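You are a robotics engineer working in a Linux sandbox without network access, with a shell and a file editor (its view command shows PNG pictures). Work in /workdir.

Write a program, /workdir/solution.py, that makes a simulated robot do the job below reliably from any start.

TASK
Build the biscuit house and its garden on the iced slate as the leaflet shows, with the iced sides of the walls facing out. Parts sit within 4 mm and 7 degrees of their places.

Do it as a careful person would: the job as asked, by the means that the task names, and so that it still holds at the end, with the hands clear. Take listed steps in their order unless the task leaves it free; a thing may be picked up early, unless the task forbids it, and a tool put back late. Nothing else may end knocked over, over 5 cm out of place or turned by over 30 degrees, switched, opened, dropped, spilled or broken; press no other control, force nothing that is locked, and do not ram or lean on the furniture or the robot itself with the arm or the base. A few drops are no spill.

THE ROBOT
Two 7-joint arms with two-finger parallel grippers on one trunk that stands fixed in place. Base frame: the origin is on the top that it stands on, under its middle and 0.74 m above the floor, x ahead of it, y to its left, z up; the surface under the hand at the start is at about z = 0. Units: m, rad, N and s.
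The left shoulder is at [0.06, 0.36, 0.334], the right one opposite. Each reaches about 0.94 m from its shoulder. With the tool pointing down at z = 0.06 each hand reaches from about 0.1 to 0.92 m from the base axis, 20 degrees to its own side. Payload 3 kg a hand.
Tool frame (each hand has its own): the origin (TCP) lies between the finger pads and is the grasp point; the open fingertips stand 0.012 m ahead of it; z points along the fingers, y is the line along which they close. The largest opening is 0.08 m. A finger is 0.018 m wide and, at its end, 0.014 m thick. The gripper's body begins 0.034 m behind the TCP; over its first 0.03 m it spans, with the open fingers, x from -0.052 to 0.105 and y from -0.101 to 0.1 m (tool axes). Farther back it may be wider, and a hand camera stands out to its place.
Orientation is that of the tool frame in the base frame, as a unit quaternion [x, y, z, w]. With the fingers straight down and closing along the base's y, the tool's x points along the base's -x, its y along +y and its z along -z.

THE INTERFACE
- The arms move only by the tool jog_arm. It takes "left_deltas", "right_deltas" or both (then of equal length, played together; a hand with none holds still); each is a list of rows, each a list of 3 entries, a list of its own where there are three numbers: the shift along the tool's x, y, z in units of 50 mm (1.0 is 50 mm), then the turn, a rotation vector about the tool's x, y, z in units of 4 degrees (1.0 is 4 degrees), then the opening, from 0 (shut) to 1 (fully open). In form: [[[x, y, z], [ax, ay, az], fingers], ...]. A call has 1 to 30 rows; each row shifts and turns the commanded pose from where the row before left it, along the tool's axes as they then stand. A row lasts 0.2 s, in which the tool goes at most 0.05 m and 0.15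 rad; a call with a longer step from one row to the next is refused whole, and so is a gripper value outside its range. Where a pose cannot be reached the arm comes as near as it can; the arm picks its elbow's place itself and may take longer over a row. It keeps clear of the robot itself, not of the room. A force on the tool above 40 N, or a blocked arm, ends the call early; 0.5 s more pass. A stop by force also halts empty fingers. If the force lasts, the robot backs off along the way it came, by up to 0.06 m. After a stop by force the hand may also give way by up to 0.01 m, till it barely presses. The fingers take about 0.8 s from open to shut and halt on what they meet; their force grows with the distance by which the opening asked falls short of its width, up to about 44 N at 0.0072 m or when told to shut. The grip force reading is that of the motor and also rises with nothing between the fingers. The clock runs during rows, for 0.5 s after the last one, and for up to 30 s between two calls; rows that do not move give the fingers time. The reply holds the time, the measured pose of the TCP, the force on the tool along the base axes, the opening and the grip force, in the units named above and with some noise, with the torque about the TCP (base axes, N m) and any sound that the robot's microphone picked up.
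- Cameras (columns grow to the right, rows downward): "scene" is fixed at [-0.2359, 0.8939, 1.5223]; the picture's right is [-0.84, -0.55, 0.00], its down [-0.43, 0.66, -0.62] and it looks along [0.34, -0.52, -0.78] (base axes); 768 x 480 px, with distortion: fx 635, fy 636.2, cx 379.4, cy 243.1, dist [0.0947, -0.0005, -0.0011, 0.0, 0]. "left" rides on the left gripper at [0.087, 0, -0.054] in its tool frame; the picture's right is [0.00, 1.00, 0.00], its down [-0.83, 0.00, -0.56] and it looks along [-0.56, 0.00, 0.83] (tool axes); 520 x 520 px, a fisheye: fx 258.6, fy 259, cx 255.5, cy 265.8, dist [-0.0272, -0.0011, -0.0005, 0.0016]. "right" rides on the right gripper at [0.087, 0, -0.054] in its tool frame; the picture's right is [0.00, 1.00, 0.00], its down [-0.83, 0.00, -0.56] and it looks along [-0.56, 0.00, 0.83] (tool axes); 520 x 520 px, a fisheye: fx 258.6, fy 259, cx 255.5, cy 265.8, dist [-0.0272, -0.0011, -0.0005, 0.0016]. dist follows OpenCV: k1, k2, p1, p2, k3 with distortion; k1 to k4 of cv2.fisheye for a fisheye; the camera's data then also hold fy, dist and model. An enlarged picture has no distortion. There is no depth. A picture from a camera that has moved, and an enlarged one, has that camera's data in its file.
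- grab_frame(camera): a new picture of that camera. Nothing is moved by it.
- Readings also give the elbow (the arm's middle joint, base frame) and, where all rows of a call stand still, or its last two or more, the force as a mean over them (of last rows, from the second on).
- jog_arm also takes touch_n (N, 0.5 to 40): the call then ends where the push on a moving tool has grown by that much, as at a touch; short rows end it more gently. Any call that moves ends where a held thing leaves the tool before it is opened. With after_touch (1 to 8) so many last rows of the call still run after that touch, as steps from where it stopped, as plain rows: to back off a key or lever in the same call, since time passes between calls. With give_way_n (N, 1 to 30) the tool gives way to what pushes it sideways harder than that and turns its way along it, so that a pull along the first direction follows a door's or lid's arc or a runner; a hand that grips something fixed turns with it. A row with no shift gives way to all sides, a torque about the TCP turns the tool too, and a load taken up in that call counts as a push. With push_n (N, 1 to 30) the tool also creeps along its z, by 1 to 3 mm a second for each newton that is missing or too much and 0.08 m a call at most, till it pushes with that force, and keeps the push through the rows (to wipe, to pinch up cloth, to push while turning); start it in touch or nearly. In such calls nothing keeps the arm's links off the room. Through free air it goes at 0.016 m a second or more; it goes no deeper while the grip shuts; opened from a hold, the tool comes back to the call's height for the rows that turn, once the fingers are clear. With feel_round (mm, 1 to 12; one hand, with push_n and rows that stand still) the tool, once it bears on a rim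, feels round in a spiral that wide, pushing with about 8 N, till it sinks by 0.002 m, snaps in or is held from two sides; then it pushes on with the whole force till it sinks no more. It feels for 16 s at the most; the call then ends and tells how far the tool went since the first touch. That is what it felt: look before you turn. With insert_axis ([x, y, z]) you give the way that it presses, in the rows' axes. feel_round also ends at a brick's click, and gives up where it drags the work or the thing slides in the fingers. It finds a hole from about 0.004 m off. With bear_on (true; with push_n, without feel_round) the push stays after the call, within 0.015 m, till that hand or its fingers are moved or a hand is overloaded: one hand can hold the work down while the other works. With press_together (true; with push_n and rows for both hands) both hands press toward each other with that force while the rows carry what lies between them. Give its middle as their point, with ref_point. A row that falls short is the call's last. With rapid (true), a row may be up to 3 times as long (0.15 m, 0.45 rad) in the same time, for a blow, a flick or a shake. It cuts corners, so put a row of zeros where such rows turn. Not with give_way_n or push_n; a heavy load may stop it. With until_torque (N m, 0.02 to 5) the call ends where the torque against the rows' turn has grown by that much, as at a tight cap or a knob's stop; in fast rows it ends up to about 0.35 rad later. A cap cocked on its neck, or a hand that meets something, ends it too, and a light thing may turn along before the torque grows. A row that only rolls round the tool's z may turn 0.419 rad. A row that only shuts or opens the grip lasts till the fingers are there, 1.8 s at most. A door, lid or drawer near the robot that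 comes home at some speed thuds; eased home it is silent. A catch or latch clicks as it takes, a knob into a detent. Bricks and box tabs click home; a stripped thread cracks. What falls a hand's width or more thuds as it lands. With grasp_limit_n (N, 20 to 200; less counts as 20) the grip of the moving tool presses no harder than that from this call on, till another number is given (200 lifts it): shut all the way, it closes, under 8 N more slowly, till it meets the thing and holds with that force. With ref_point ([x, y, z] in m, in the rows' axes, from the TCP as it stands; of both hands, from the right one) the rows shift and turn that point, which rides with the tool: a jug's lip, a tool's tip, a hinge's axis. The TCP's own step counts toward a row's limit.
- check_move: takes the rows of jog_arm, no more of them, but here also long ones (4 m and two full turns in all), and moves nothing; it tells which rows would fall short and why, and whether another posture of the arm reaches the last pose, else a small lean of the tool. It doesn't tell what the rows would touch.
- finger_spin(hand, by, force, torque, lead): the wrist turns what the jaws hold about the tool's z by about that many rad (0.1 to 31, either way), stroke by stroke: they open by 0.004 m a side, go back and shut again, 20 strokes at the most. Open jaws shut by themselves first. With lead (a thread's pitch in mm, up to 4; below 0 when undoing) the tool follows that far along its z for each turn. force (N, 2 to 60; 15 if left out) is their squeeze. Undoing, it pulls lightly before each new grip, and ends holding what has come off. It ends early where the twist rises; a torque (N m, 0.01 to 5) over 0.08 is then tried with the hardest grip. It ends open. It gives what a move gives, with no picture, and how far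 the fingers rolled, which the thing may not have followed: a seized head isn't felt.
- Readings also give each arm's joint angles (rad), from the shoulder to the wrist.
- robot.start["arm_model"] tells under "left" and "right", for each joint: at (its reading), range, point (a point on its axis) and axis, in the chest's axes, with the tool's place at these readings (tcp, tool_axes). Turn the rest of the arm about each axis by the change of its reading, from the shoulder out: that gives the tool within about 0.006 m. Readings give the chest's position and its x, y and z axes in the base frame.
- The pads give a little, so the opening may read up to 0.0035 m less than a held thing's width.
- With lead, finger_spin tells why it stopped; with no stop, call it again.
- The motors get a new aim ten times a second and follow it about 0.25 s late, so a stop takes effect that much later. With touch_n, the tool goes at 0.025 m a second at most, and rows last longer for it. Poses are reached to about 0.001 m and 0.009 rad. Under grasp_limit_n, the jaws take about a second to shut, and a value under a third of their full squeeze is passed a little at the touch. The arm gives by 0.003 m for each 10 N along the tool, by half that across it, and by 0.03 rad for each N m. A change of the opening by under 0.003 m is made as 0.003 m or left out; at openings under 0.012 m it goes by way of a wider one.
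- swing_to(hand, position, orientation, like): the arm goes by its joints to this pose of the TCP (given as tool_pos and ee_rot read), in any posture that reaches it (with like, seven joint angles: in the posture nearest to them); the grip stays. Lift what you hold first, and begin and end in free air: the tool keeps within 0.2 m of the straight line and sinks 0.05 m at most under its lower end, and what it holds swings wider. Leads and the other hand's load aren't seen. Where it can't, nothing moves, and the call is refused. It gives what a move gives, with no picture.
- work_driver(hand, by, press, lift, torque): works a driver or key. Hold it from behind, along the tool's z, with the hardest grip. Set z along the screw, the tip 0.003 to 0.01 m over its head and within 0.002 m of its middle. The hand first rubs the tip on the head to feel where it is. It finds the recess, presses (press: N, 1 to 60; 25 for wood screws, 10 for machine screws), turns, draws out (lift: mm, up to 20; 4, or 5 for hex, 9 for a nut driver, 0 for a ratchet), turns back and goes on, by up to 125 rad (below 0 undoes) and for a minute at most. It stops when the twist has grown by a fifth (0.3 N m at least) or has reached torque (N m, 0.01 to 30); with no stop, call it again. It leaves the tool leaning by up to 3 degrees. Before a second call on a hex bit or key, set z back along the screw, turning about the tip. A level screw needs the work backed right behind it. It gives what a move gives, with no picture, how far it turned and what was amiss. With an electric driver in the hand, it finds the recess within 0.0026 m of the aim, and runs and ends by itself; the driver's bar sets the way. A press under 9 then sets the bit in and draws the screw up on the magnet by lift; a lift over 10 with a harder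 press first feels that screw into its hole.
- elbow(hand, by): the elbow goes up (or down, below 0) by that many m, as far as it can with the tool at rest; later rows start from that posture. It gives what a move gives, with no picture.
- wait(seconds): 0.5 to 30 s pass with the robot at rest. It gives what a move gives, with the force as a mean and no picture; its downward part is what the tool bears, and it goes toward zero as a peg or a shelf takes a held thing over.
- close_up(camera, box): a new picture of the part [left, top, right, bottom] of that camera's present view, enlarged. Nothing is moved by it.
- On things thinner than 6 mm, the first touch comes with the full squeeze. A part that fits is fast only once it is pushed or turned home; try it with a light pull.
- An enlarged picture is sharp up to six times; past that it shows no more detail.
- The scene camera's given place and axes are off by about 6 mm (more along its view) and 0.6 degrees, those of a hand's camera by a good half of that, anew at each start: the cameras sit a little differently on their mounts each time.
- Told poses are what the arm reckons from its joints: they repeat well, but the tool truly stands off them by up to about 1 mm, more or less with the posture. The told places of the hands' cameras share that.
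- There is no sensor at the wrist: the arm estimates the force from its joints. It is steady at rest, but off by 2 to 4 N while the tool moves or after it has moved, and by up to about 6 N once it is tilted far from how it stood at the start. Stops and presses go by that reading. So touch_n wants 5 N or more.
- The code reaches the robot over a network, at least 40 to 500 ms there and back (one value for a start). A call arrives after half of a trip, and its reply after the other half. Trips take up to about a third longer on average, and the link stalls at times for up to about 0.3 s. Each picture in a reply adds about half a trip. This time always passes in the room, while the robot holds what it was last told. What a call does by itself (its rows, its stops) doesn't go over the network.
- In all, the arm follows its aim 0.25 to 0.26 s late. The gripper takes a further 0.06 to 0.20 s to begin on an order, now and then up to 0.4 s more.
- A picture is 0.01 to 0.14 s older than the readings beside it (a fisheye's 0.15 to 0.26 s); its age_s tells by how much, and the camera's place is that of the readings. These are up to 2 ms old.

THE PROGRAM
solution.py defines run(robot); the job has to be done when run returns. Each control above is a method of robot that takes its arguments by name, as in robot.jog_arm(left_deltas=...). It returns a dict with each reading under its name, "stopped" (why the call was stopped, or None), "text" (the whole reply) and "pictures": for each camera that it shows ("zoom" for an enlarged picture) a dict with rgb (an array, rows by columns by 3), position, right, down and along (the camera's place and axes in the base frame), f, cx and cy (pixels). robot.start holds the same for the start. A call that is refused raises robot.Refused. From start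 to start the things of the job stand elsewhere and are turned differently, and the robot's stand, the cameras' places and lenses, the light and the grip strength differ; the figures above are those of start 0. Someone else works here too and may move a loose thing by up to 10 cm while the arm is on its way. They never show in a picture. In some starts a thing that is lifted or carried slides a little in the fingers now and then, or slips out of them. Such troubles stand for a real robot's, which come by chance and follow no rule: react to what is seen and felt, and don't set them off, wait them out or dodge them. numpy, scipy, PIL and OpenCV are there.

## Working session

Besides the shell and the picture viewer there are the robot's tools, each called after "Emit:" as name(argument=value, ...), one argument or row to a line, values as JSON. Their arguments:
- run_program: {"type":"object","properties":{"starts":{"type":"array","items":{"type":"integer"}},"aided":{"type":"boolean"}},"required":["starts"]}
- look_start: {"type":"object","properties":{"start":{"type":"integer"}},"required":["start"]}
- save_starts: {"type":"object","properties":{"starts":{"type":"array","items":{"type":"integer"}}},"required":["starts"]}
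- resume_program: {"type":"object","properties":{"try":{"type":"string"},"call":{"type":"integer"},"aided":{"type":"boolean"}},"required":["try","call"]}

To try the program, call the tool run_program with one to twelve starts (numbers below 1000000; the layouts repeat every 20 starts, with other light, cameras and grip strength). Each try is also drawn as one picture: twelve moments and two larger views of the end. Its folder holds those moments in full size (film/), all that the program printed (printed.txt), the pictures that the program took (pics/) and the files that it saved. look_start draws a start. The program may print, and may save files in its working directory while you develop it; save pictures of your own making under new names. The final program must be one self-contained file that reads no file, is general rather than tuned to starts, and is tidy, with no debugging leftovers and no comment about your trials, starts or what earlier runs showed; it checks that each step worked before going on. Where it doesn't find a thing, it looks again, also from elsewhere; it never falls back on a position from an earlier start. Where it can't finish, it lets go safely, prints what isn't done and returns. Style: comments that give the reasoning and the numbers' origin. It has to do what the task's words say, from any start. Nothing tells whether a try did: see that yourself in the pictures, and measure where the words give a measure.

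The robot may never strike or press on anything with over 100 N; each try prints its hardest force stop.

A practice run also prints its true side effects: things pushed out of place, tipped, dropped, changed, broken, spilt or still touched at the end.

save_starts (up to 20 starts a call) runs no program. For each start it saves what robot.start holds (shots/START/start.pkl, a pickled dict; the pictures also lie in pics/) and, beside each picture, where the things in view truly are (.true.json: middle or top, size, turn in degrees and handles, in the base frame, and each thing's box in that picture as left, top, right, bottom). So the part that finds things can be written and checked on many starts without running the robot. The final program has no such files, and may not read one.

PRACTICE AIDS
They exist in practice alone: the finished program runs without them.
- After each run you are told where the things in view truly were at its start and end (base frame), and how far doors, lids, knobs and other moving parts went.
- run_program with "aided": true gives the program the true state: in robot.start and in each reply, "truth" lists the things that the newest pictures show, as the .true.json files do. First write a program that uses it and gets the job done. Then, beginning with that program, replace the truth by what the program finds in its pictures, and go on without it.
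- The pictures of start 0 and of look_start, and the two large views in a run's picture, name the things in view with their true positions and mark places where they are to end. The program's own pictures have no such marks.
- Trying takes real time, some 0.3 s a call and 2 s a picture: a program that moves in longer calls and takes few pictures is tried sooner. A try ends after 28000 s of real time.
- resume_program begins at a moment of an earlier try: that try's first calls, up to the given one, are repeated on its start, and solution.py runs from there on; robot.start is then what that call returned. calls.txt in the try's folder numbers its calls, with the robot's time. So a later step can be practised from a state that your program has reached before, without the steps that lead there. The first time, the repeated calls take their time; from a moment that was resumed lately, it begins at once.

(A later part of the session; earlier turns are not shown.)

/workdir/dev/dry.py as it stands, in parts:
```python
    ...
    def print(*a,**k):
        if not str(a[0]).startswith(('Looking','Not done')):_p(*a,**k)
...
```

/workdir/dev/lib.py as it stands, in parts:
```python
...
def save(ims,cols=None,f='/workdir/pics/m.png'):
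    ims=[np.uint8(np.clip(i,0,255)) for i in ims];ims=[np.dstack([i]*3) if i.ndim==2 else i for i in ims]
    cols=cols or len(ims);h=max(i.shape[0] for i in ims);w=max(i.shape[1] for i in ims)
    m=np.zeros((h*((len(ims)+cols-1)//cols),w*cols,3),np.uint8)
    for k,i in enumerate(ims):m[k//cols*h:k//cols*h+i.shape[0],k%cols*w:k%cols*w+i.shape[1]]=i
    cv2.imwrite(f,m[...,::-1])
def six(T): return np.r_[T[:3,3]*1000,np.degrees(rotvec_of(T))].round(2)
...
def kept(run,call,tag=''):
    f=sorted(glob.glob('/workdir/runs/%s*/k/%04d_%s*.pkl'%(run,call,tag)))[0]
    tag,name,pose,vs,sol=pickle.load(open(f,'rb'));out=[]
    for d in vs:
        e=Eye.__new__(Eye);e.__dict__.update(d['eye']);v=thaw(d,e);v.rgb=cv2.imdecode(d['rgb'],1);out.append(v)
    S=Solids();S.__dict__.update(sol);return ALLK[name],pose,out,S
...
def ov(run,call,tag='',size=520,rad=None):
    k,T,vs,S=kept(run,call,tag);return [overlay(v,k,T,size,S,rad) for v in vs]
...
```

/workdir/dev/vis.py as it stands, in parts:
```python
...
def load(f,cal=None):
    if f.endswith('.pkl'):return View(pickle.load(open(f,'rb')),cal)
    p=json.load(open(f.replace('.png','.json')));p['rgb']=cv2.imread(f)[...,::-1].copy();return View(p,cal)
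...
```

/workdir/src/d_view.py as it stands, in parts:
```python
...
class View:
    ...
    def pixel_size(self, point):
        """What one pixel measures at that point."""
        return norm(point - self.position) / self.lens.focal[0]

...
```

```bash
cd /workdir; cat src/g_parts.py
```

```text
# ---------------------------------------------------------------- measuring a part

def outline(kind, pose, view):
    """Points, tangents and outward directions of the part's outline in this view, in its own frame."""
    mesh = kind.mesh
    sight = apply(inv(pose), view.position) - mesh.points
    rim = ((mesh.normals_a * sight).sum(1) > 0) != ((mesh.normals_b * sight).sum(1) > 0)
    return mesh.points[rim], mesh.tangents[rim], (mesh.normals_a + mesh.normals_b)[rim]


def silhouette(kind, pose, view):
    mask = np.zeros(view.rgb.shape[:2], np.uint8)
    corners = view.project(apply(pose, np.concatenate(kind.mesh.faces)))
    corners = np.int32(16 * np.clip(corners, -2000, 2000))
    for face in np.split(corners, np.cumsum([len(f) for f in kind.mesh.faces])[:-1]):
        cv2.fillPoly(mask, [face], 1, shift=4)
    return mask


def match_part(kind, pose, view, reach, solids):
    """Looks for the part's outline within `reach` (m): steps in colour that have its colour inside.
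    On a roof it also looks for the piping: bright lines about 2 mm wide."""
    points, tangents, outward = outline(kind, pose, view)
    rim, R, size = len(points), pose[:3, :3].T, view.pixel_size(apply(pose, kind.middle))
    reach = max(1.5, reach / size)
    layers = [np.float32(view.rgb), view.likeness(kind.colours)]
    if kind is ROOF and unit(view.position - pose[:3, 3]) @ pose[:3, 2] > 0.2:
        points, tangents = np.r_[points, ROOF_PIPING[0]], np.r_[tangents, ROOF_PIPING[1]]
        outward = np.r_[outward, np.cross(ROOF_PIPING[1], Z)]
        fine, broad = (cv2.GaussianBlur(layers[0][..., 2], (0, 0), max(0.5, 0.0005 / size) * k) for k in (1, 3))
        layers.append(fine - broad)
    pixels, normals, offsets, values = profiles(view, np.dstack(layers), apply(pose, points), tangents @ R,
                                                outward @ R, reach)
    own = cv2.blur(values[..., 3], (3, 1))
    inside, outside = np.roll(own, 5, 1), np.roll(own, -5, 1)
    strength = norm(slope(values[..., :3]), axis=2) * inside * (1 - 0.8 * outside) / 2
    strength[rim:] = values[rim:, :, -1] / 3
    seen = view.sees(apply(pose, points), solids)
    seen[:rim] &= sample(silhouette(kind, pose, view), pixels + 2 * normals)[:rim] == 0
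    return Matches(view, pose, points[seen], pixels[seen], normals[seen], offsets, strength[seen], reach)


def refine(kind, pose, views, spreads, solids, frame=None):
    """Fits the part's outline in all views; gives its pose and how well they agree with it.
    `spreads` are the shifts and turns to be expected in `frame` (by default at the part's middle)."""
    frame = pose @ shift(*kind.middle) if frame is None else frame
    in_frame, spreads = inv(frame) @ pose, np.array(spreads)
    six = best_guess([match_part(kind, pose, view, 0.007, solids) for view in views],
                     lambda six: [frame @ nudge(six) @ in_frame] * len(views), spreads)
    for reach in (0.002, 0.0013, 0.001):
        matches = [match_part(kind, frame @ nudge(six) @ in_frame, view, reach, solids) for view in views]
        six = solve(lambda six: np.concatenate([softened(m.misses(frame @ nudge(six) @ in_frame)) for m in matches]),
                    spreads, six)
    pose = frame @ nudge(six) @ in_frame
    return pose, agreement(matches, pose)


def search(kind, poses, shifts, views, solids):
    """Tries each pose at each shift. Gives the best score and pose; a score of 1 means the part's
    colour all along the inside of its outline and nowhere outside."""
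    scores, counts = np.zeros((len(poses), len(shifts))), np.zeros((len(poses), 1))
    for view in views:
        middle = apply(poses[0], kind.middle)
        size = view.pixel_size(middle)
        image = cv2.GaussianBlur(view.likeness(kind.colours), (0, 0), max(0.7, 0.001 / size))
        moves = (view.project(middle + shifts) - view.project(middle))[:, None]
        for i, pose in enumerate(poses):
            edge = outline(kind, pose, view)
            points, tangents, outward = (a[::len(a) // 50 + 1] @ pose[:3, :3].T for a in edge)
            pixels, normals = edge_normals(view, points + pose[:3, 3], tangents, outward)
            seen = view.is_open(pixels) & ~solids.hide(view.position, points + pose[:3, 3])
            pixels, across = pixels[seen] + moves, max(1.5, 0.002 / size) * normals[seen]
            scores[i] += (sample(image, pixels - across) - sample(image, pixels + across)).sum(1)
            counts[i] += seen.sum()
    scores /= np.maximum(counts, 20)
    i, j = np.unravel_index(scores.argmax(), scores.shape)
    return scores[i, j], shift(*shifts[j]) @ poses[i]


def lattice(*axes):
    return np.stack(np.meshgrid(*axes), -1).reshape(-1, 3)


def disc(middle, radius):
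    return middle + radius * np.array([X, Y, -X, -Y])


def steps(half, step):
    return np.arange(-half, half + step / 2, step)


def quality(kind, pose, agreed, views, solids):
    """0.4 to 0.7 for a part where it is, under 0.3 for any other fit."""
    return agreed * search(kind, [pose], np.zeros((1, 3)), views, solids)[0]


# ---------------------------------------------------------------- finding things on the bench

def evidence(views, colours, height, known=()):
    """How well all views agree that these colours lie at this height over each spot of the bench.
    A view counts by the number of its pixels there, and not where it shows a known part."""
    total = weights = 0.0
    for view in views:
        unexplained = 1 - sum((silhouette(part.kind, part.pose, view) for part in known), np.uint8(0)).clip(0, 1)
        image = np.dstack(np.broadcast_arrays(view.likeness(colours), np.float32(unexplained)))
        values, seen = from_above(view, image, height)
        weight = seen * values[..., 1] * (view.lens.focal[0] / ((BENCH - view.position) ** 2).sum(2)) ** 2
        total, weights = total + weight * np.log(0.15 + 0.85 * values[..., 0]), weights + weight
    return np.where(weights > 1, (np.exp(total / np.maximum(weights, 1)) - 0.15) / 0.85, 0)


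def likely_spots(kind, image, area, count):
    """The poses at which the part's footprint fits that evidence best."""
    def pattern(x, y):
        distance = kind.solids.distance(np.dstack([x, y, 0 * x + kind.slice]))
        inside, ring = distance < 0.0005, (distance > 0.004) & (distance < 0.010)
        return inside / inside.sum() - ring / ring.sum()

    turns = [0.0] if len(kind.turns) > 2 else np.radians(np.arange(0, 180, 4))
    scores, yaws = match_pattern(image, pattern, turns, kind.radius + 0.012)
    scores[~area], spots = 0, []
    while len(spots) < count and scores.max() > 0.1:
        spots.append(best_spot(scores, yaws))
        scores[kind.solids.at(spots[-1]).distance(BENCH + kind.slice * Z) < 0.012] = 0
    return spots


def slightly_turned(kind, pose):
    degrees = [0] if kind.is_round else [0, -15, 15, 30] if kind in STARS else [0, -3, 3, -6, 6]
    return [pose @ turn(radians(angle) * Z) for angle in degrees]


def stances_at(kind, spot, at_step):
    """The ways the part may rest at a spot, as lists of poses: upright first; then, for a loose
    part, lying on its side or (a star) leaning on a board's edge."""
    upright = slightly_turned(kind, raised(spot, kind.rest))
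    if not kind.is_loose or kind in STARS and not at_step:
        return [upright]
    if kind.is_round:
        lying = shift(z=kind.mesh.points[:, 0].max()) @ ALONG_X @ shift(*-kind.middle)
        return [upright, [spot @ turn(yaw * Z) @ lying for yaw in around(12)]]
    leaning = [spot @ turn(a * Z) @ shift(z=0.005) @ turn(0.35 * Y) @ turn(-a * Z) for a in around(6)]
    return [upright, [pose for lean in leaning for pose in slightly_turned(kind, lean)]]


def examine(kind, stances, views, solids):
    """The best fit of this kind of part near any of these stances, as (quality, pose)."""
    middle = apply(stances[0][0], kind.slice * Z)
    views = sorted((v for v in views if v.sees(middle[None])[0]), key=lambda v: v.pixel_size(middle))[:5]
    solids = solids.near(middle, 0.15)
    shifts = lattice(steps(0.009, 0.003), steps(0.009, 0.003), [0])
    best = 0.0, stances[0][0]
    for rank, poses in enumerate(stances if views else []):
        score, pose = search(kind, poses, shifts, views, solids + kind.rack.at(poses[0]))
        for _ in range(0 if kind.is_loose else 2):      # a long part's spot may be far off along it
            score, pose = search(kind, slightly_turned(kind, pose), shifts, views, solids + kind.rack.at(pose))
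        if score > max(0.12, 0.8 * best[0]):
            lift, tilt = (0.0005, 0.02) if pose[2, 2] > 0.999 else (0.005, 0.2)
            pose, agreed = refine(kind, pose, views, [0.005, 0.005, lift, tilt, tilt, 0.1], solids + kind.rack.at(pose))
            rating = quality(kind, pose, agreed, views, solids + kind.rack.at(pose)) * (0.9 if rank else 1)
            best = max(best, (rating, pose), key=lambda fit: fit[0])
    return best


def decoration(part, views, solids):
    """The shares of icing and of red on a biscuit's front (first row) and back."""
    x, z = np.meshgrid(steps(0.03, 0.001), np.arange(0.014, 0.046, 0.001))
    shares = []
    for side in (-1, 1):
        points = apply(part.pose, np.c_[x.ravel(), np.full(x.size, side * 0.004), z.ravel()])
        totals = np.array([0, 0, 100.0])
        for view in views:
            facing = unit(view.position - part.middle) @ part.pose[:3, 1] * side
            if facing > 0.15:
                pixels = view.project(points[view.sees(points, solids)])
                weight = facing * (0.001 / view.pixel_size(part.middle)) ** 2
                totals += weight * np.array([sample(view.likeness("sugar"), pixels).sum(),
                                             sample(view.likeness("red"), pixels).sum(), len(pixels)])
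        shares.append(totals[:2] / totals[2])
    return np.array(shares)


def find_boards(views):
    """The two boards that the parts come on, by their paler wood."""
    def pattern(x, y):
        inside = within(x, y, BOARD_HALF) & ~within(x, y, BOARD_HALF, -0.015)
        band = within(x, y, BOARD_HALF, 0.015) & ~within(x, y, BOARD_HALF)
        return inside / inside.sum() - band / band.sum()

    paler = evidence(views, "board", BOARD_TOP) - evidence(views, "table", BOARD_TOP)
    scores, yaws = match_pattern(paler, pattern, np.radians(np.arange(0, 180, 1.5)), 0.215)
    return [best_spot(np.where(side * BENCH[..., 1] > 0, scores, -1), yaws) for side in (1, -1)]


def find_table_edges(views, boards):
    """The y at which the table's wood ends, going outwards from the left and from the right board."""
    xs, ys = BENCH[:, 0, 0], BENCH[0, :, 1]
    is_wood = np.median(evidence(views, "table board wafer biscuit", 0.0)[(0.15 < xs) & (xs < 0.5)], 0) > 0.25
    return [side * np.min(side * ys[~is_wood & (side * (ys - board[1, 3]) > BOARD_HALF[1] + 0.03)], initial=0.66)
            for side, board in zip((1, -1), boards)]


# ---------------------------------------------------------------- what stands where

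class Part:
    def __init__(self, kind, pose):
        self.kind, self.pose = kind, pose
        self.place = None       # set once it sits at its place on the slate

    @property
    def middle(self):
        return apply(self.pose, self.kind.middle)

    @property
    def solids(self):
        return self.kind.solids.at(self.pose)

    @property
    def is_upright(self):
        return self.pose[2, 2] > math.cos(radians(4))

    def rest_at(self, pose, floor):
        """Takes a measured pose. A tilt of a few degrees is noise or play in a rack, and so are a few
        millimetres between it and the floor. A round part's own turn means nothing: one that lies
        gets a level y axis, to be gripped along it."""
        self.pose = pose
        if self.is_upright:
            self.pose = planar(*self.middle, yaw_of(pose)) @ shift(*-self.kind.middle)
        elif self.kind.is_round:
            self.pose = pose @ turn(math.atan2(pose[2, 1], pose[2, 0]) * Z)
        over = apply(self.pose, self.kind.mesh.points)[:, 2].min() - floor
        for height in (0.0, self.kind.rest):
            if abs(over - height) < 0.003:
                self.pose = raised(self.pose, height - over)
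                break


def furniture(far, right):
    """The fixed things round the bench, measured from the boards' far edge and the table's right one."""
    return union([
        box((-1, 1), (-1, -0.009), (0, 0.109)), box((-1, 1), (-1, -0.07), (0, 0.28)),     # counter, things on it
        box((0.20, 1), (-1, 0.17), (0, 2)),                                               # wall
        box((0, 1), (-1, 0), (0.54, 2)), box((0.06, 1), (-1, -0.05), (0.42, 2)),          # shelves, brackets
        box((0.045, 0.25), (0.10, 0.32), (0, 0.045)),                                     # cloth
        box((0.010, 0.25), (0.32, 0.62), (0, 0.085)),                                     # basket
        box((0, 0.1), (0.62, 1.07), (0, 0.305)).at(shift(0.035) @ turn(radians(31) * Y))  # leaflet
    ]).at(shift(far, right))


class Scene:
    """All that is known to stand on and round the bench."""

    def __init__(self, arms):
        self.columns = MAST + union(post(0.085, (0, 0.4)).at(shift(*arm.kinematics.shoulder[:2])) for arm in arms)
        self.slate, self.boards, self.racks, self.parts = None, [], Solids(), []
        self.area = np.ones(BENCH.shape[:2], bool)
        # Until the bench has been seen, the hands stay high and away from its far side and its right.
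        self.room = union([box((0, 1.2), 1.2, (-0.1, 0.13)), box((0.58, 1.2), 1.2, (0, 0.27)),
                           box(1.2, (-1.2, -0.54), (0, 0.28)), box((0.65, 1.2), (-1.2, -0.30), (0, 2)),
                           box((0.45, 1.2), (-1.2, -0.50), (0.54, 2))])

    def read_bench(self, views):
        self.boards = find_boards(views)
        left, right = find_table_edges(views, self.boards)
        self.room = furniture(max(board[0, 3] for board in self.boards) + BOARD_HALF[0], right)
        self.area = ((self.room + self.columns).distance(BENCH + 0.02 * Z) > 0) & (BENCH[..., 1] < left)
        self.room += box(1.2, 1.2, (-0.1, 0))

    def set_slate(self, pose):
        """What is built moves with the slate."""
        for part in self.parts:
            if part.place:
                part.pose = pose @ inv(self.slate) @ part.pose
        self.slate = pose

    def solids(self, without=None):
        """Everything but the part in a hand and the one given."""
        return union([self.room, self.racks] + [box(*BOARD_HALF, (0, BOARD_TOP)).at(b) for b in self.boards]
                     + ([] if self.slate is None else [SLATE_SOLIDS.at(self.slate)]) + [self.part_solids(without)])

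    def part_solids(self, without=None):
        return union(part.solids for part in self.parts if part is not without)

    def trunk(self):
        """The stick, once it stands in its socket."""
        return next((part for part in self.parts if part.place and part.kind is STICK), None)

    def floor(self, point):
        """The height of table, board or icing under a point."""
        tops = [BOARD_TOP for board in self.boards if within(*apply(inv(board), point)[:2], BOARD_HALF)]
        return max(tops + [ICING_TOP * within(*apply(inv(self.slate), point)[:2], ICING_HALF)])

    def lay(self, part, pose):
        part.rest_at(pose, self.floor(apply(pose, part.kind.middle)))

    def free_spots(self, part):
        """Level spots on the bench with the most room round them, where both hands work at ease."""
        solids, spots = self.solids(without=part), []
        for point in lattice(np.arange(0.27, 0.47, 0.02), np.arange(-0.42, 0.43, 0.02), [0.0]):
            floors = {self.floor(p) for p in disc(point, part.kind.radius + 0.015)}
            point[2] = max(floors)
            low, high = solids.above(point[2] + 0.002).distance(point + np.outer([0.004, 0.06], Z))
            if len(floors) == 1 and point[2] < ICING_TOP and low > part.kind.radius + 0.015:
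                spots.append((min(low, 0.07) + min(high, 0.15), tuple(point)))
        best = []
        for _, point in sorted(spots, reverse=True):
            if all(math.dist(point, other) > 0.07 for other in best):
                best.append(point)
        return best

    def likely_stances(self, kinds, views):
        """Where the colours seen on the bench suggest these parts, as (kind, stances)."""
        maps = {}
        for kind in dict.fromkeys(kinds):
            key = kind.colours, kind.slice + kind.rest + (BOARD_TOP / 2 if kind.is_loose else BOARD_TOP)
            if key not in maps:
                maps[key] = evidence(views, *key, [p for p in self.parts if p.kind.colours == kind.colours])
            # Any dark speck resembles the thin stick, while nothing else is as green as a star.
            count = sum(k.colours == kind.colours for k in kinds) + (15 if kind is STICK else 1 if kind in STARS else 3)
            for spot in likely_spots(kind, maps[key], self.area, count):
                at_step = len({self.floor(p) for p in disc(spot[:3, 3], kind.radius + 0.006)}) > 1
                yield kind, stances_at(kind, raised(spot, self.floor(spot[:3, 3])), at_step)

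    def find(self, kinds, candidates, views, least):
        """Adds as many of these parts as it finds with at least this quality; a kind may come twice.
        The best fits choose first, so that no wall is taken for a piece of a gable, nor a small
        star for a large one."""
        taken = self.part_solids()
        fits = [(*examine(kind, stances, views, taken), kind) for kind, stances in candidates if kind in kinds]
        found, missing = [], list(kinds)
        for rating, pose, kind in sorted(fits, key=lambda fit: -fit[0]):
            part = Part(kind, pose)
            is_new = kind in missing and self.part_solids(self.trunk()).distance(part.middle) > 0.003
            note("fit", kind.name, round(rating, 2), pose[:3, 3].round(4), is_new and rating > least)
            if is_new and rating > least:
                self.lay(part, pose)
                found.append(part)
                missing.remove(kind)
                self.parts.append(part)
                if self.floor(part.middle) == BOARD_TOP and part.is_upright:
                    self.racks += kind.rack.at(part.pose)
        return found
```

```bash
cd /workdir; cat dev/lib.py dev/t51.py dev/lg.py; ls runs | tail -30
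```

```text
import glob,pickle,json,os,sys,time,types
import numpy as np
np.set_printoptions(precision=4,suppress=True,linewidth=170)
for _f in sorted(glob.glob('/workdir/src/*.py')): exec(compile(open(_f).read(),_f,'exec'),globals())
def start_of(n): return pickle.load(open(f'/workdir/shots/{n%20}/start.pkl','rb'))
def truth(n):
    al={}
    for f in glob.glob(f'/workdir/shots/{n%20}/pics/*.true.json'):
        for x in json.load(open(f))['things']: al[(x['name'],tuple(x['centre']))]=x
    return list(al.values())
def thaw(d,eye):
    v=View.__new__(View);v.__dict__.update(d);l=Lens.__new__(Lens);l.__dict__.update(d['lens']);v.lens=l
    b=Solids();b.__dict__.update(d['robot_bodies']);v.robot_bodies=b;v.eye=eye;return v
def load_survey(d):
    eyes={};out=[]
    for h,t,v in pickle.load(open(d+'/views.pkl','rb')):
        if h not in eyes:
            e=Eye.__new__(Eye);e.mount=inv(v['tool'])@v['told'];e.correction=np.eye(4);e.white=np.ones(3,np.float32);eyes[h]=e
        w=thaw(v,eyes[h]);w.lens.centre=w.lens.centre+(0 if w.lens.bend is None else np.array(FISHEYE_OFFSET));w.tag=t;w.hand=h;out.append(w)
    return out,eyes
SURVEYS=sorted(glob.glob('/workdir/runs/009_start*')+glob.glob('/workdir/runs/010_start*'))
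def num(d): return int(d.split('start')[-1].split('_')[0].split('/')[0])
def save(ims,cols=None,f='/workdir/pics/m.png'):
    ims=[np.uint8(np.clip(i,0,255)) for i in ims];ims=[np.dstack([i]*3) if i.ndim==2 else i for i in ims]
    cols=cols or len(ims);h=max(i.shape[0] for i in ims);w=max(i.shape[1] for i in ims)
    m=np.zeros((h*((len(ims)+cols-1)//cols),w*cols,3),np.uint8)
    for k,i in enumerate(ims):m[k//cols*h:k//cols*h+i.shape[0],k%cols*w:k%cols*w+i.shape[1]]=i
    cv2.imwrite(f,m[...,::-1])
def six(T): return np.r_[T[:3,3]*1000,np.degrees(rotvec_of(T))].round(2)
KINDS={'door gable':DOOR_GABLE,'round window gable':WINDOW_GABLE,'biscuit wall':WALL,'biscuit roof':ROOF,'wafer roll':ROLL,'chocolate stick':STICK,'large star biscuit':STARS[0],'medium star biscuit':STARS[1],'small star biscuit':STARS[2],'tiny star biscuit':STARS[3],'meringue tip':TIP,'sugar snowman':SNOWMAN,'biscuit fence':FENCE}
def true_parts(n):
    out=[]
    for x in truth(n):
        if x['name'] in KINDS:
            k=KINDS[x['name']];y=radians(x['yaw']+(90 if k is ROLL else 0));z=x['centre'][2]-x['size'][2]/2
            out.append((k,planar(*x['centre'][:2],z,y),x))
    return out
def calibrated(d):
    f=d+'/cal.pkl';vs,eyes=load_survey(d)
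    if not os.path.exists(f):
        r={}
        for h in HANDS:
            mine=[v for v in vs if v.hand==h]
            s=calibrate(eyes[h],[v for v in mine if v.tag in('mid','calz','b0','b1','b3')],spot_slate(mine[0]));r[h]=(eyes[h].correction,s)
        pickle.dump(r,open(f,'wb'))
    r=pickle.load(open(f,'rb'))
    for h in HANDS:
        eyes[h].correction=r[h][0];g=np.array([(x,y,ICING_TOP) for x in np.arange(.03,.06,.004) for y in np.arange(-.03,.08,.004)])
        eyes[h].white=white_of([v for v in vs if v.hand==h and v.tag=='calz'],r[h][1])
    return vs,eyes,r['left'][1]
def mask(v,k,T):
    m=np.zeros(v.rgb.shape[:2],np.uint8)
    for f in k.mesh.faces: cv2.fillPoly(m,[np.int32(v.project(apply(T,f))*8)],1,shift=3)
    return m

PAL={'biscuit':(200,80,0),'wafer':(255,255,0),'chocolate':(120,0,200),'green':(0,220,0),'meringue':(0,255,255),'sugar':(255,255,255),'red':(255,0,0),'board':(110,110,110),'table':(60,60,60)}
def classes(v): return sum(v.likeness(k)[...,None]*np.float32(c) for k,c in PAL.items())

def overlay(v,k,T,size=260,solids=Solids(),rad=None):
    c=v.project(apply(T,k.middle));r=(rad or k.radius*1.25)/v.pixel_size(apply(T,k.middle));sc=size/(2*r)
    M=np.float32([[sc,0,size/2-sc*c[0]],[0,sc,size/2-sc*c[1]]]);im=cv2.warpAffine(v.rgb,M,(size,size),flags=cv2.INTER_CUBIC)
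    m=match_part(k,T,v,.001,solids);P=outline(k,T,v)[0]
    for p in v.project(apply(T,P)): cv2.circle(im,tuple(np.int32((M@np.r_[p,1])*8).tolist()),6,(0,0,255),-1,shift=3)
    for p,e in zip((m.pixels+m.peaks[:,None]*m.normals)[m.found],m.misses(T)): cv2.circle(im,tuple(np.int32((M@np.r_[p,1])*8).tolist()),6,(0,255,0) if abs(e)<2.5 else (255,0,0),-1,shift=3)
    return im[::-1,::-1].copy()

class FakeRobot:
    def __init__(s,n): s.start=start_of(n)
def true_scene(n):
    T={x['name']:x for x in truth(n)};sc=Scene([])
    g=T['door gable'];s=T['chocolate stick'];sl=T['iced slate']
    G=planar(*g['centre'][:2],0,radians(g['yaw']+90));S=planar(*s['centre'][:2],0,radians(s['yaw']+90))
    sc.boards=[G@shift(-.036,-.052),S@shift(-.1,.095)];sc.slate=planar(*sl['centre'][:2],0,radians(sl['yaw']))
    sc.room=furniture(max(b[0,3] for b in sc.boards)+.14,-.58 if g['centre'][1]<.33 else -.53 if n==15 else -.48)+box(1.2,1.2,(-.1,0))
    for k,P,x in true_parts(n):
        if k is ROOF:P[2,3]=.018
        if k is TIP and x['tilt']>45:P=shift(*x['centre'])@turn(-1.02*Z)@ALONG_X@shift(*-k.middle)
        sc.parts.append(Part(k,P));sc.racks+=k.rack.at(P)
    have=[p.kind for p in sc.parts]
    for k,P in((TIP,S@shift(-.09,0,.01)),(SNOWMAN,G@shift(-.135,-.13,.01)),(STARS[3],S@shift(-.18,0,.01))):
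        if k not in have and sc.part_solids().distance(P[:3,3]+.005*Z)>.02:sc.parts.append(Part(k,P))
    return sc

ALLK={k.name:k for k in KINDS.values()}
def kept(run,call,tag=''):
    f=sorted(glob.glob('/workdir/runs/%s*/k/%04d_%s*.pkl'%(run,call,tag)))[0]
    tag,name,pose,vs,sol=pickle.load(open(f,'rb'));out=[]
    for d in vs:
        e=Eye.__new__(Eye);e.__dict__.update(d['eye']);v=thaw(d,e);v.rgb=cv2.imdecode(d['rgb'],1);out.append(v)
    S=Solids();S.__dict__.update(sol);return ALLK[name],pose,out,S
def dots(im,M,px,col,r=6):
    for p in px:
        if abs(p).max()<3000: cv2.circle(im,tuple(np.int32((M@np.r_[p,1])*8).tolist()),r,col,-1,shift=3)
def rect(half,z,mid=(0,0),n=40):
    t=np.linspace(-1,1,n);o=np.ones(n);return np.c_[np.r_[np.c_[t,o],np.c_[t,-o],np.c_[o,t],np.c_[-o,t]]*half+mid,np.full(4*n,z)]
def crop(v,c,rad,size):
    p=v.project(c);r=rad/v.pixel_size(c);sc=size/(2*r);M=np.float32([[sc,0,size/2-sc*p[0]],[0,sc,size/2-sc*p[1]]])
    return cv2.warpAffine(v.rgb,M,(size,size),flags=cv2.INTER_CUBIC),M
def ov(run,call,tag='',size=520,rad=None):
    k,T,vs,S=kept(run,call,tag);return [overlay(v,k,T,size,S,rad) for v in vs]
def ovs(run,call,slate=None,tag='',size=520,rad=None):
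    k,T,vs,S=kept(run,call,tag);out=[]
    for v in vs:
        im=overlay(v,k,T,size,S,rad)[::-1,::-1].copy()
        if slate is not None:
            _,M=crop(v,apply(T,k.middle),rad or k.radius*1.25,size)
            m=match_slate(v,slate,.0007,S.only(S.poses[:,2,3]>.03)+k.solids.at(T));P=apply(slate,slate_edges(apply(inv(slate),v.position))[0])
            dots(im,M,v.project(P),(255,0,255));e=np.abs(m.misses(slate))<2;mp=(m.pixels+m.peaks[:,None]*m.normals)[m.found];dots(im,M,mp[e],(0,255,255));dots(im,M,mp[~e],(255,128,0))
        out.append(im[::-1,::-1])
    return out
def state(run,call=None):
    fs=sorted(glob.glob('/workdir/runs/%s*/k/*_state.pkl'%run));f=fs[-1] if call is None else [x for x in fs if int(x.split('/')[-1][:4])<=call][-1]
    return pickle.load(open(f,'rb'))
class KinRobot:
    class Refused(Exception): pass
    def __init__(s,n): s.start=start_of(n);s.swings=[]
def builder(run,call,n=None):
    d=state(run,call);b=Builder(KinRobot(num(run) if n is None else n));s=b.scene;P=[p for st in b.steps for p in st];K={p.kind.name:p.kind for p in P}
    for a,e,q in zip(b.arms,d['eyes'],d['joints']):a.eye.correction,a.eye.white=e;a.joints=q;a.pose=a.kinematics.forward(q)[0][0]
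    s.slate,s.boards,s.area=d['slate'],d['boards'],d['area'];s.racks=Solids();s.racks.__dict__.update(d['racks']);s.room=Solids();s.room.__dict__.update(d['room'])
    for p,x in zip(P,d['done']):p.part=x or None
    for nm,T,i in d['parts']:
        p=Part(K[nm],T);s.parts.append(p)
        if i is not None:p.place=P[i];P[i].part=p;P[i].is_done=True
    return b,P
def swing_stats(a,q0,q1):
    Q=np.linspace(q0,q1,25);t,sp=a.kinematics.forward(Q);o=a.other.bodies()
    skin=COARSE_BODY_SKIN@np.swapaxes(t[:,:3,:3],1,2)+t[:,None,:3,3]
    def c(S): return min(S.distance(skin).min(),(S.distance(sp[:,MOVING_LINKS])-RADII[MOVING_LINKS]).min())
    p=t[:,:3,3];return np.array([c(o),c(MAST),a.kinematics.self_clearance(t,sp).min(),norm(p-np.linspace(p[0],p[-1],25),axis=1).max(),min(p[0,2],p[-1,2])-p[:,2].min(),a.kinematics.slack(q1),np.abs(q1-q0).max()])
import re
def at_call(run,call):
    """Builder with the scene of the last fill and the joints at this call."""
    b,P=builder(run,call);A={a.hand:a for a in b.arms}
    for l in open('/workdir/runs/%s/trace.txt'%run):
        w=l.split()
        if int(w[0])>call:break
        a=A[w[4]];a.joints=np.array(re.findall(r'\[([^\]]*)\]',l)[1].split(),float);a.pose=a.kinematics.forward(a.joints)[0][0]
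    return b,P
def parts_of(arm,q,S):
    t,sp=arm.kinematics.forward(q);skin=COARSE_BODY_SKIN@np.swapaxes(t[:,:3,:3],1,2)+t[:,None,:3,3]
    return np.round([S.distance(skin).min(),(S.distance(sp[:,MOVING_LINKS])-RADII[MOVING_LINKS]).min()],3)
__name__='x';exec(open('/workdir/dev/t20.py').read())
def why(arm,poses,solids,other):
    k,chain=arm.kinematics,[]
    for pose in poses:
        o=k.postures(pose)
        if not len(o): return 'noik%d'%len(chain)
        chain.append(o[((chain[-1][:,None]-o)**2).sum(2).argmin(1)] if chain else o)
    chain=np.stack(chain,1);s=k.slack(chain).min(1)
    if s.max()<.07:return 'slack %.2f'%s.max()
    chain=chain[(s>.07)&(np.abs(np.diff(chain,axis=1)).max((1,2),initial=0)<1.1)]
    if not len(chain):return 'jump'
    flat=chain.reshape(-1,7);t,sp=k.forward(flat)
    own=(k.self_clearance(t,sp)-.03).reshape(chain.shape[:2]).min(1);links=((solids.distance(sp[:,MOVING_LINKS])-RADII[MOVING_LINKS]).min(1)-.01).reshape(chain.shape[:2]).min(1)
    room=(clearance(arm,flat,other,False)-ARM_ROOM).reshape(chain.shape[:2]).min(1)
    i=np.min([own,links,room],0).argmax();return 'o%.3f l%.3f r%.3f'%(own[i],links[i],room[i])
if len(sys.argv)>1 and not os.environ.get('LIB'):
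 for n in map(int,sys.argv[1:]):
  b=true_builder(n);sc=b.scene
  for pl in b.places:
    p=[p for p in sc.parts if p.kind is pl.kind and not p.place][0]
    if pl.kind is ROLL:break
    p.pose=sc.slate@pl.pose;p.place=pl
  S=sc.solids(without=p)+sc.columns;F=sc.solids()+MAST;print(n,p.pose[:3,3])
  for G,w,c in grasps(p):
    tk=[backed_off(p.pose@G,d) for d in(APPROACH,.025,0)];cr=crowding(tk[1:],w+2*FINGER_ROOM,S,p.solids);T=p.pose@G
    if not np.isfinite(cr) or T[1,2]*(T[1,3]-p.pose[1,3])>1e-4 or abs(T[1,3]-p.pose[1,3])<.04:continue
    top=raised(tk[0],max(.03,.16-tk[0][2,3]))
    print('y %.3f cam %.0f wrist dy %.2f'%(T[1,3],np.sign(T[1,0]),-T[1,2]),'crowd %.1f'%cr,[why(a,[top]+tk[::2],F,a.other.bodies(PARKING[-1])) for a in b.arms], why(b.arms[1],[top]+tk[::2],F,b.arms[0].bodies(np.array([-2.6,0.2,0,1.5,0,1.4,0]))))
import sys,re,glob
f=glob.glob('/workdir/runs/%s_start%s/log.txt'%tuple(sys.argv[1].split(':')))[0]
a,b=(int(x) for x in sys.argv[2:4]) if len(sys.argv)>3 else (0,99999)
drop=sys.argv[4] if len(sys.argv)>4 else ' fit |  slate |icing|felt|^ *\\d+ stopped'
last=None;n=0
for l in open(f):
    m=re.match(r' *(\d+) ',l)
    if m and not a<=int(m[1])<=b: continue
    if re.search(drop,l): continue
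    if '!!' in l:
        l=re.sub(r'head pan, ?tilt: \[.*?\]( \| )?','',l)
        l=re.sub(r"(left|right) joints allow a turn about the tool's z of: \[.*?\]( \| )?",'',l)
        if re.search(r'(left|right) +F ',l): continue
        l=re.sub(r'; the commanded pose.*?(?= F |$)','',l).replace('the force on the tool changed by as much as was asked','touch').replace('jog_arm ','')
        l=re.sub(r'stopped in (row \d+) \(\w+ hand\)',r'\1',l)
    l=re.sub(r' +',' ',l.rstrip()).replace(', ',',').replace('-0.0,','0,').replace('0.0,','0,')
    k=l.split(' ',2)[-1] if l.startswith(' ') else l.split(' ',1)[-1]
    if k==last: n+=1;continue
    if n: print('   x%d'%(n+1))
    last=k;n=0;print(l[:230])
018_start24
018_start26
018_start27
018_start30
018_start33
018_start36
019_start40
019_start41
019_start42
019_start43
019_start44
019_start45
019_start46
019_start47
020_start44
020_start47
021_start48
021_start49
021_start51
021_start52
021_start54
021_start55
021_start58
021_start59
021_start60
021_start65
022_start43
022_start47
022_start49
022_start51
```

```bash
cd /workdir; cat src/c_kin.py; python dev/lg.py 021:58 0 9999 'held|slate|fit |icing|watcher|remeasure|loose' | tail -40
```

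```text
# ---------------------------------------------------------------- the arms' kinematics

# Link vectors with all joints at zero, from robot.start["arm_model"]; the left arm counts its
# joints 1, 3, 5 and 7 the other way round.
UPPER_ARM, FOREARM, WRIST = np.array([[0.0825, 0, 0.316], [-0.0825, 0, 0.384], [-0.088, 0, 0.207]])
SENSE = {"left": np.array([-1, 1, -1, 1, -1, 1, -1.0]), "right": np.ones(7)}
# Spheres round the links: (frame, x, y, z, radius). Frames: 0 base, 1 shoulder, 2 upper arm,
# 3 elbow, 4 forearm (from the wrist), 5 wrist.
LINK_SPHERES = np.array([
    (0, 0, 0, -0.28, 0.085), (0, -0.07, 0, -0.28, 0.08), (0, 0, 0, -0.18, 0.065), (0, 0, 0, -0.09, 0.072),
    (1, 0, 0.07, 0, 0.06), (1, 0, -0.07, 0, 0.06),
    (2, 0, 0, 0.09, 0.07), (2, 0, 0, 0.17, 0.063), (2, 0.02, 0, 0.25, 0.065),
    (3, 0, 0.055, 0, 0.058), (3, 0, -0.055, 0, 0.058),
    (4, 0, 0, -0.29, 0.062), (4, 0, 0, -0.21, 0.062), (4, 0, 0.035, -0.11, 0.06), (4, 0, -0.035, -0.11, 0.06),
    (4, 0, 0.07, 0, 0.055), (4, 0, -0.07, 0, 0.055),
    (5, 0, 0, 0, 0.056), (5, -0.088, 0, -0.02, 0.052), (5, -0.088, 0, 0.05, 0.048)])
RADII = LINK_SPHERES[:, 4]
TRUNK_LINKS, FOREARM_LINKS, WRIST_LINKS, MOVING_LINKS = slice(0, 9), slice(11, 13), slice(15, 20), slice(4, 20)
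# The robot's camera mast between the arms, from pictures: its foot, a plate, its pole and its head.
MAST = union([post(0.05, (0, 0.09)), box((-0.105, 0.07), 0.024, (0.088, 0.104)), post(0.03, (0, 0.9)),
              box(0.12, 0.12, (0.82, 1.1))])


def spin(axis, angles):
    return Rotation.from_rotvec(np.reshape(angles, (-1, 1)) * axis).as_matrix()


class Kinematics:
    def __init__(self, hand, start):
        model = start["arm_model"][hand]
        self.sense = SENSE[hand]
        self.low, self.high = np.transpose(model["range"])
        self.shoulder = np.add(model["point"][0], start["chest position"])

    def forward(self, joints):
        """Tool poses and the centres of the link spheres, for one posture in each row."""
        q = (np.atleast_2d(joints) * self.sense).T
        R1 = spin(Z, q[0])
        R3 = R1 @ spin(Y, q[1]) @ spin(Z, q[2])
        R4 = R3 @ spin(Y, q[3])
        R5 = R4 @ spin(Z, q[4])
        R6 = R5 @ spin(Y, q[5])
        elbow = self.shoulder + R3 @ UPPER_ARM
        wrist = elbow + R4 @ FOREARM
        tools = np.tile(np.eye(4), (len(R1), 1, 1))
        tools[:, :3, :3], tools[:, :3, 3] = R6 @ spin(Z, q[6]), wrist + R6 @ WRIST
        frames = [(spin(Z, 0 * q[0]), self.shoulder), (R1, self.shoulder), (R3, self.shoulder),
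                  (R3, elbow), (R5, wrist), (R6, wrist)]
        spheres = [frames[int(s[0])][0] @ s[1:4] + frames[int(s[0])][1] for s in LINK_SPHERES]
        return tools, np.stack(spheres, 1)

    def postures(self, T, steps=140):
        """All postures that reach T. With joint 7 sampled, the other six follow in closed form:
        the wrist's distance gives joint 4, its direction in the hand 5 and 6, the rest 1 to 3."""
        q7 = np.linspace(self.low[6], self.high[6], steps) * self.sense[6]
        R6 = T[:3, :3] @ spin(Z, -q7)
        wrist = T[:3, 3] - R6 @ WRIST - self.shoulder
        cosine = ((wrist ** 2).sum(1) - UPPER_ARM @ UPPER_ARM - FOREARM @ FOREARM) \
            / (2 * norm(UPPER_ARM) * norm(FOREARM))
        q4 = np.arccos(np.clip(cosine, -1, 1)) + math.atan2(UPPER_ARM[0], UPPER_ARM[2]) \
            - math.atan2(FOREARM[0], FOREARM[2])
        in_forearm = -(UPPER_ARM @ spin(Y, q4) + FOREARM)
        in_hand = -np.einsum("ni,nij->nj", wrist, R6)
        sine = -in_hand[:, 1] / in_forearm[:, 0]
        solvable = (np.abs(cosine) < 1) & (np.abs(sine) < 1)
        first = np.arcsin(np.clip(sine, -1, 1))
        found = []
        for q5 in (first, np.copysign(pi, first) - first):
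            q6 = np.arctan2(in_forearm[:, 0] * np.cos(q5), in_forearm[:, 2]) \
                - np.arctan2(in_hand[:, 0], in_hand[:, 2])
            q6 = (q6 + pi / 2) % (2 * pi) - pi / 2
            R3 = R6 @ spin(Y, -q6) @ spin(Z, -q5) @ spin(Y, -q4)
            for s in (1, -1):
                found.append(np.stack([np.arctan2(s * R3[:, 1, 2], s * R3[:, 0, 2]),
                                       s * np.arccos(np.clip(R3[:, 2, 2], -1, 1)),
                                       np.arctan2(s * R3[:, 2, 1], -s * R3[:, 2, 0]),
                                       q4, q5, q6, q7], 1)[solvable])
        found = np.concatenate(found) * self.sense
        return found[self.slack(found) > 0]

    def slack(self, joints):
        """How far each posture is from the nearest joint stop."""
        return np.minimum(joints - self.low, self.high - joints).min(-1)

    def self_clearance(self, tools, spheres):
        """How far hand and wrist stay from the same arm's column, upper arm and forearm."""
        skin = COARSE_BODY_SKIN @ np.swapaxes(tools[:, :3, :3], 1, 2) + tools[:, None, :3, 3]
        return np.min([gap_between(skin, 0.0, spheres[:, TRUNK_LINKS], RADII[TRUNK_LINKS]),
                       gap_between(skin, 0.0, spheres[:, FOREARM_LINKS], RADII[FOREARM_LINKS]),
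                       gap_between(spheres[:, WRIST_LINKS], RADII[WRIST_LINKS, None],
                                   spheres[:, TRUNK_LINKS], RADII[TRUNK_LINKS])], 0)


def gap_between(a, radii_a, b, radii_b):
    """The least gap between two sets of spheres, for each posture."""
    square = (a ** 2).sum(-1)[..., None] + (b ** 2).sum(-1)[..., None, :] - 2 * a @ np.swapaxes(b, -1, -2)
    return (np.sqrt(np.maximum(square, 0)) - radii_a - radii_b).min((-1, -2))

 598 == FILL tiny star clock 1068.9 real 2784
 598 PLAN tiny star left 2.86 [1.2 -0.0 16.4 -177.3 0.0 31.3]
 602 confirm tiny star 0.52 0.76 [1.6 0.8 0.3 0.5 0.4 -9.8]
 602 == FILL tiny star clock 1078.8 real 2804
 602 PLAN tiny star left 2.66 [1.2 -0.0 16.4 -177.3 0.0 31.3]
 606 confirm tiny star 0.35 0.5 [-2.8 -1.2 0.2 -0.3 0.2 11.0]
 606 == FILL tiny star clock 1088.7 real 2822
 606 PLAN tiny star left 2.95 [1.2 -0.0 16.4 -177.3 0.0 31.3]
 610 confirm tiny star 0.46 0.63 [2.2 0.6 0.4 0.4 0.3 -12.8]
 610 == FILL tiny star clock 1098.5 real 2839
 610 PLAN tiny star left 2.67 [1.2 0.0 16.4 -177.3 0.0 31.3]
 614 confirm tiny star 0.56 0.84 [1.5 -0.9 0.3 -0.5 0.3 9.6]
 614 == FILL tiny star clock 1108.2 real 2860
 614 PLAN tiny star left 2.67 [1.2 -0.0 16.4 -177.3 0.0 31.3]
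 618 confirm tiny star 0.32 0.47 [-2.4 1.1 0.1 0.3 0.2 -12.5]
 618 == FILL tiny star clock 1117.6 real 2883
 618 PLAN tiny star left 2.71 [1.2 -0.0 16.4 -177.3 0.0 31.3]
 622 confirm tiny star 0.4 0.56 [0.1 -0.8 0.3 -0.4 0.3 13.9]
 622 == FILL tiny star clock 1127.2 real 2901
 622 PLAN tiny star left 2.88 [1.2 -0.0 16.4 -177.3 0.0 31.3]
 626 confirm tiny star 0.36 0.52 [-0.8 0.5 0.2 0.4 0.2 -13.1]
 626 == FILL tiny star clock 1137.0 real 2921
 626 PLAN tiny star left 2.81 [1.2 -0.0 16.4 -177.3 0.0 31.3]
 630 confirm tiny star 0.36 0.51 [0.1 -0.1 0.3 -0.3 0.3 13.8]
 630 == FILL tiny star clock 1146.6 real 2942
 630 PLAN tiny star left 2.93 [1.2 -0.0 16.4 -177.3 0.0 31.3]
 634 confirm tiny star 0.34 0.49 [0.4 0.5 0.3 0.3 0.3 -13.5]
 634 == FILL tiny star clock 1156.3 real 2959
 634 PLAN tiny star left 2.78 [1.2 0.0 16.4 -177.3 0.0 31.3]
 638 confirm tiny star 0.39 0.54 [0.5 -0.5 0.3 -0.4 0.3 13.2]
 638 == FILL tiny star clock 1165.8 real 2981
 638 PLAN tiny star left 2.88 [1.2 -0.0 16.4 -177.3 0.0 31.3]
 642 confirm tiny star 0.54 0.78 [2.2 0.9 0.4 0.6 0.3 -9.3]
 642 == FILL tiny star clock 1175.9 real 3004
 642 PLAN tiny star left 2.63 [1.2 -0.0 16.4 -177.3 0.0 31.3]
 646 confirm tiny star 0.37 0.54 [-2.8 -0.5 0.2 -0.3 0.2 11.3]
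 646 == FILL tiny star clock 1185.5 real 3024
 646 PLAN tiny star left 2.92 [1.2 -0.0 16.4 -177.3 0.0 31.3]
 650 confirm tiny star 0.41 0.58 [0.7 -0.4 0.3 0.4 0.3 -14.0]
 655 END real 3064 cpu 322 MB 305
```

```bash
cd /workdir/dev; export OMP_NUM_THREADS=1; cat > t60.py <<'E'
from lib import *
ims=[]
for c in (602,606,614,618): 
    ims+=ov('021_start58',c,size=380,rad=.028)
    k,T,vs,S=kept('021_start58',c);print(six(T),vs[0].rgb.shape,vs[0].pixel_size(T[:3,3]))
save(ims,4)
E
python t60.py; grep -i -A3 tiny ../runs/021_start58/*.txt | head -0; python - <<'E'
import json,glob
for f in glob.glob('/workdir/shots/18/pics/*.true.json'):
    for x in json.load(open(f))['things']:
        if 'tiny' in x['name']: print(x)
E
```

```text
[ 263.51 -352.33   10.33    0.44    0.48   11.27] (520, 520, 3) 9.354953161787709e-05
[ 261.07 -354.07   10.25   -0.35    0.18   22.25] (520, 520, 3) 9.541004587266032e-05
[ 264.54 -353.22   10.34   -0.5     0.28   19.07] (520, 520, 3) 9.410753993486665e-05
[ 261.94 -352.93   10.1     0.31    0.24    6.57] (520, 520, 3) 9.612317471084807e-05
{'name': 'tiny star biscuit', 'centre': [0.261, -0.353, 0.016], 'size': [0.025, 0.025, 0.011], 'yaw': 135.0, 'tilt': 0, 'foot_top_z': [0.01, 0.021], 'box': [537, 142, 550, 153]}
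{'name': 'tiny star biscuit', 'centre': [0.261, -0.353, 0.016], 'size': [0.025, 0.025, 0.011], 'yaw': 135.0, 'tilt': 0, 'foot_top_z': [0.01, 0.021]}
{'name': 'tiny star biscuit', 'centre': [0.261, -0.353, 0.016], 'size': [0.025, 0.025, 0.011], 'yaw': 135.0, 'tilt': 0, 'foot_top_z': [0.01, 0.021]}
```

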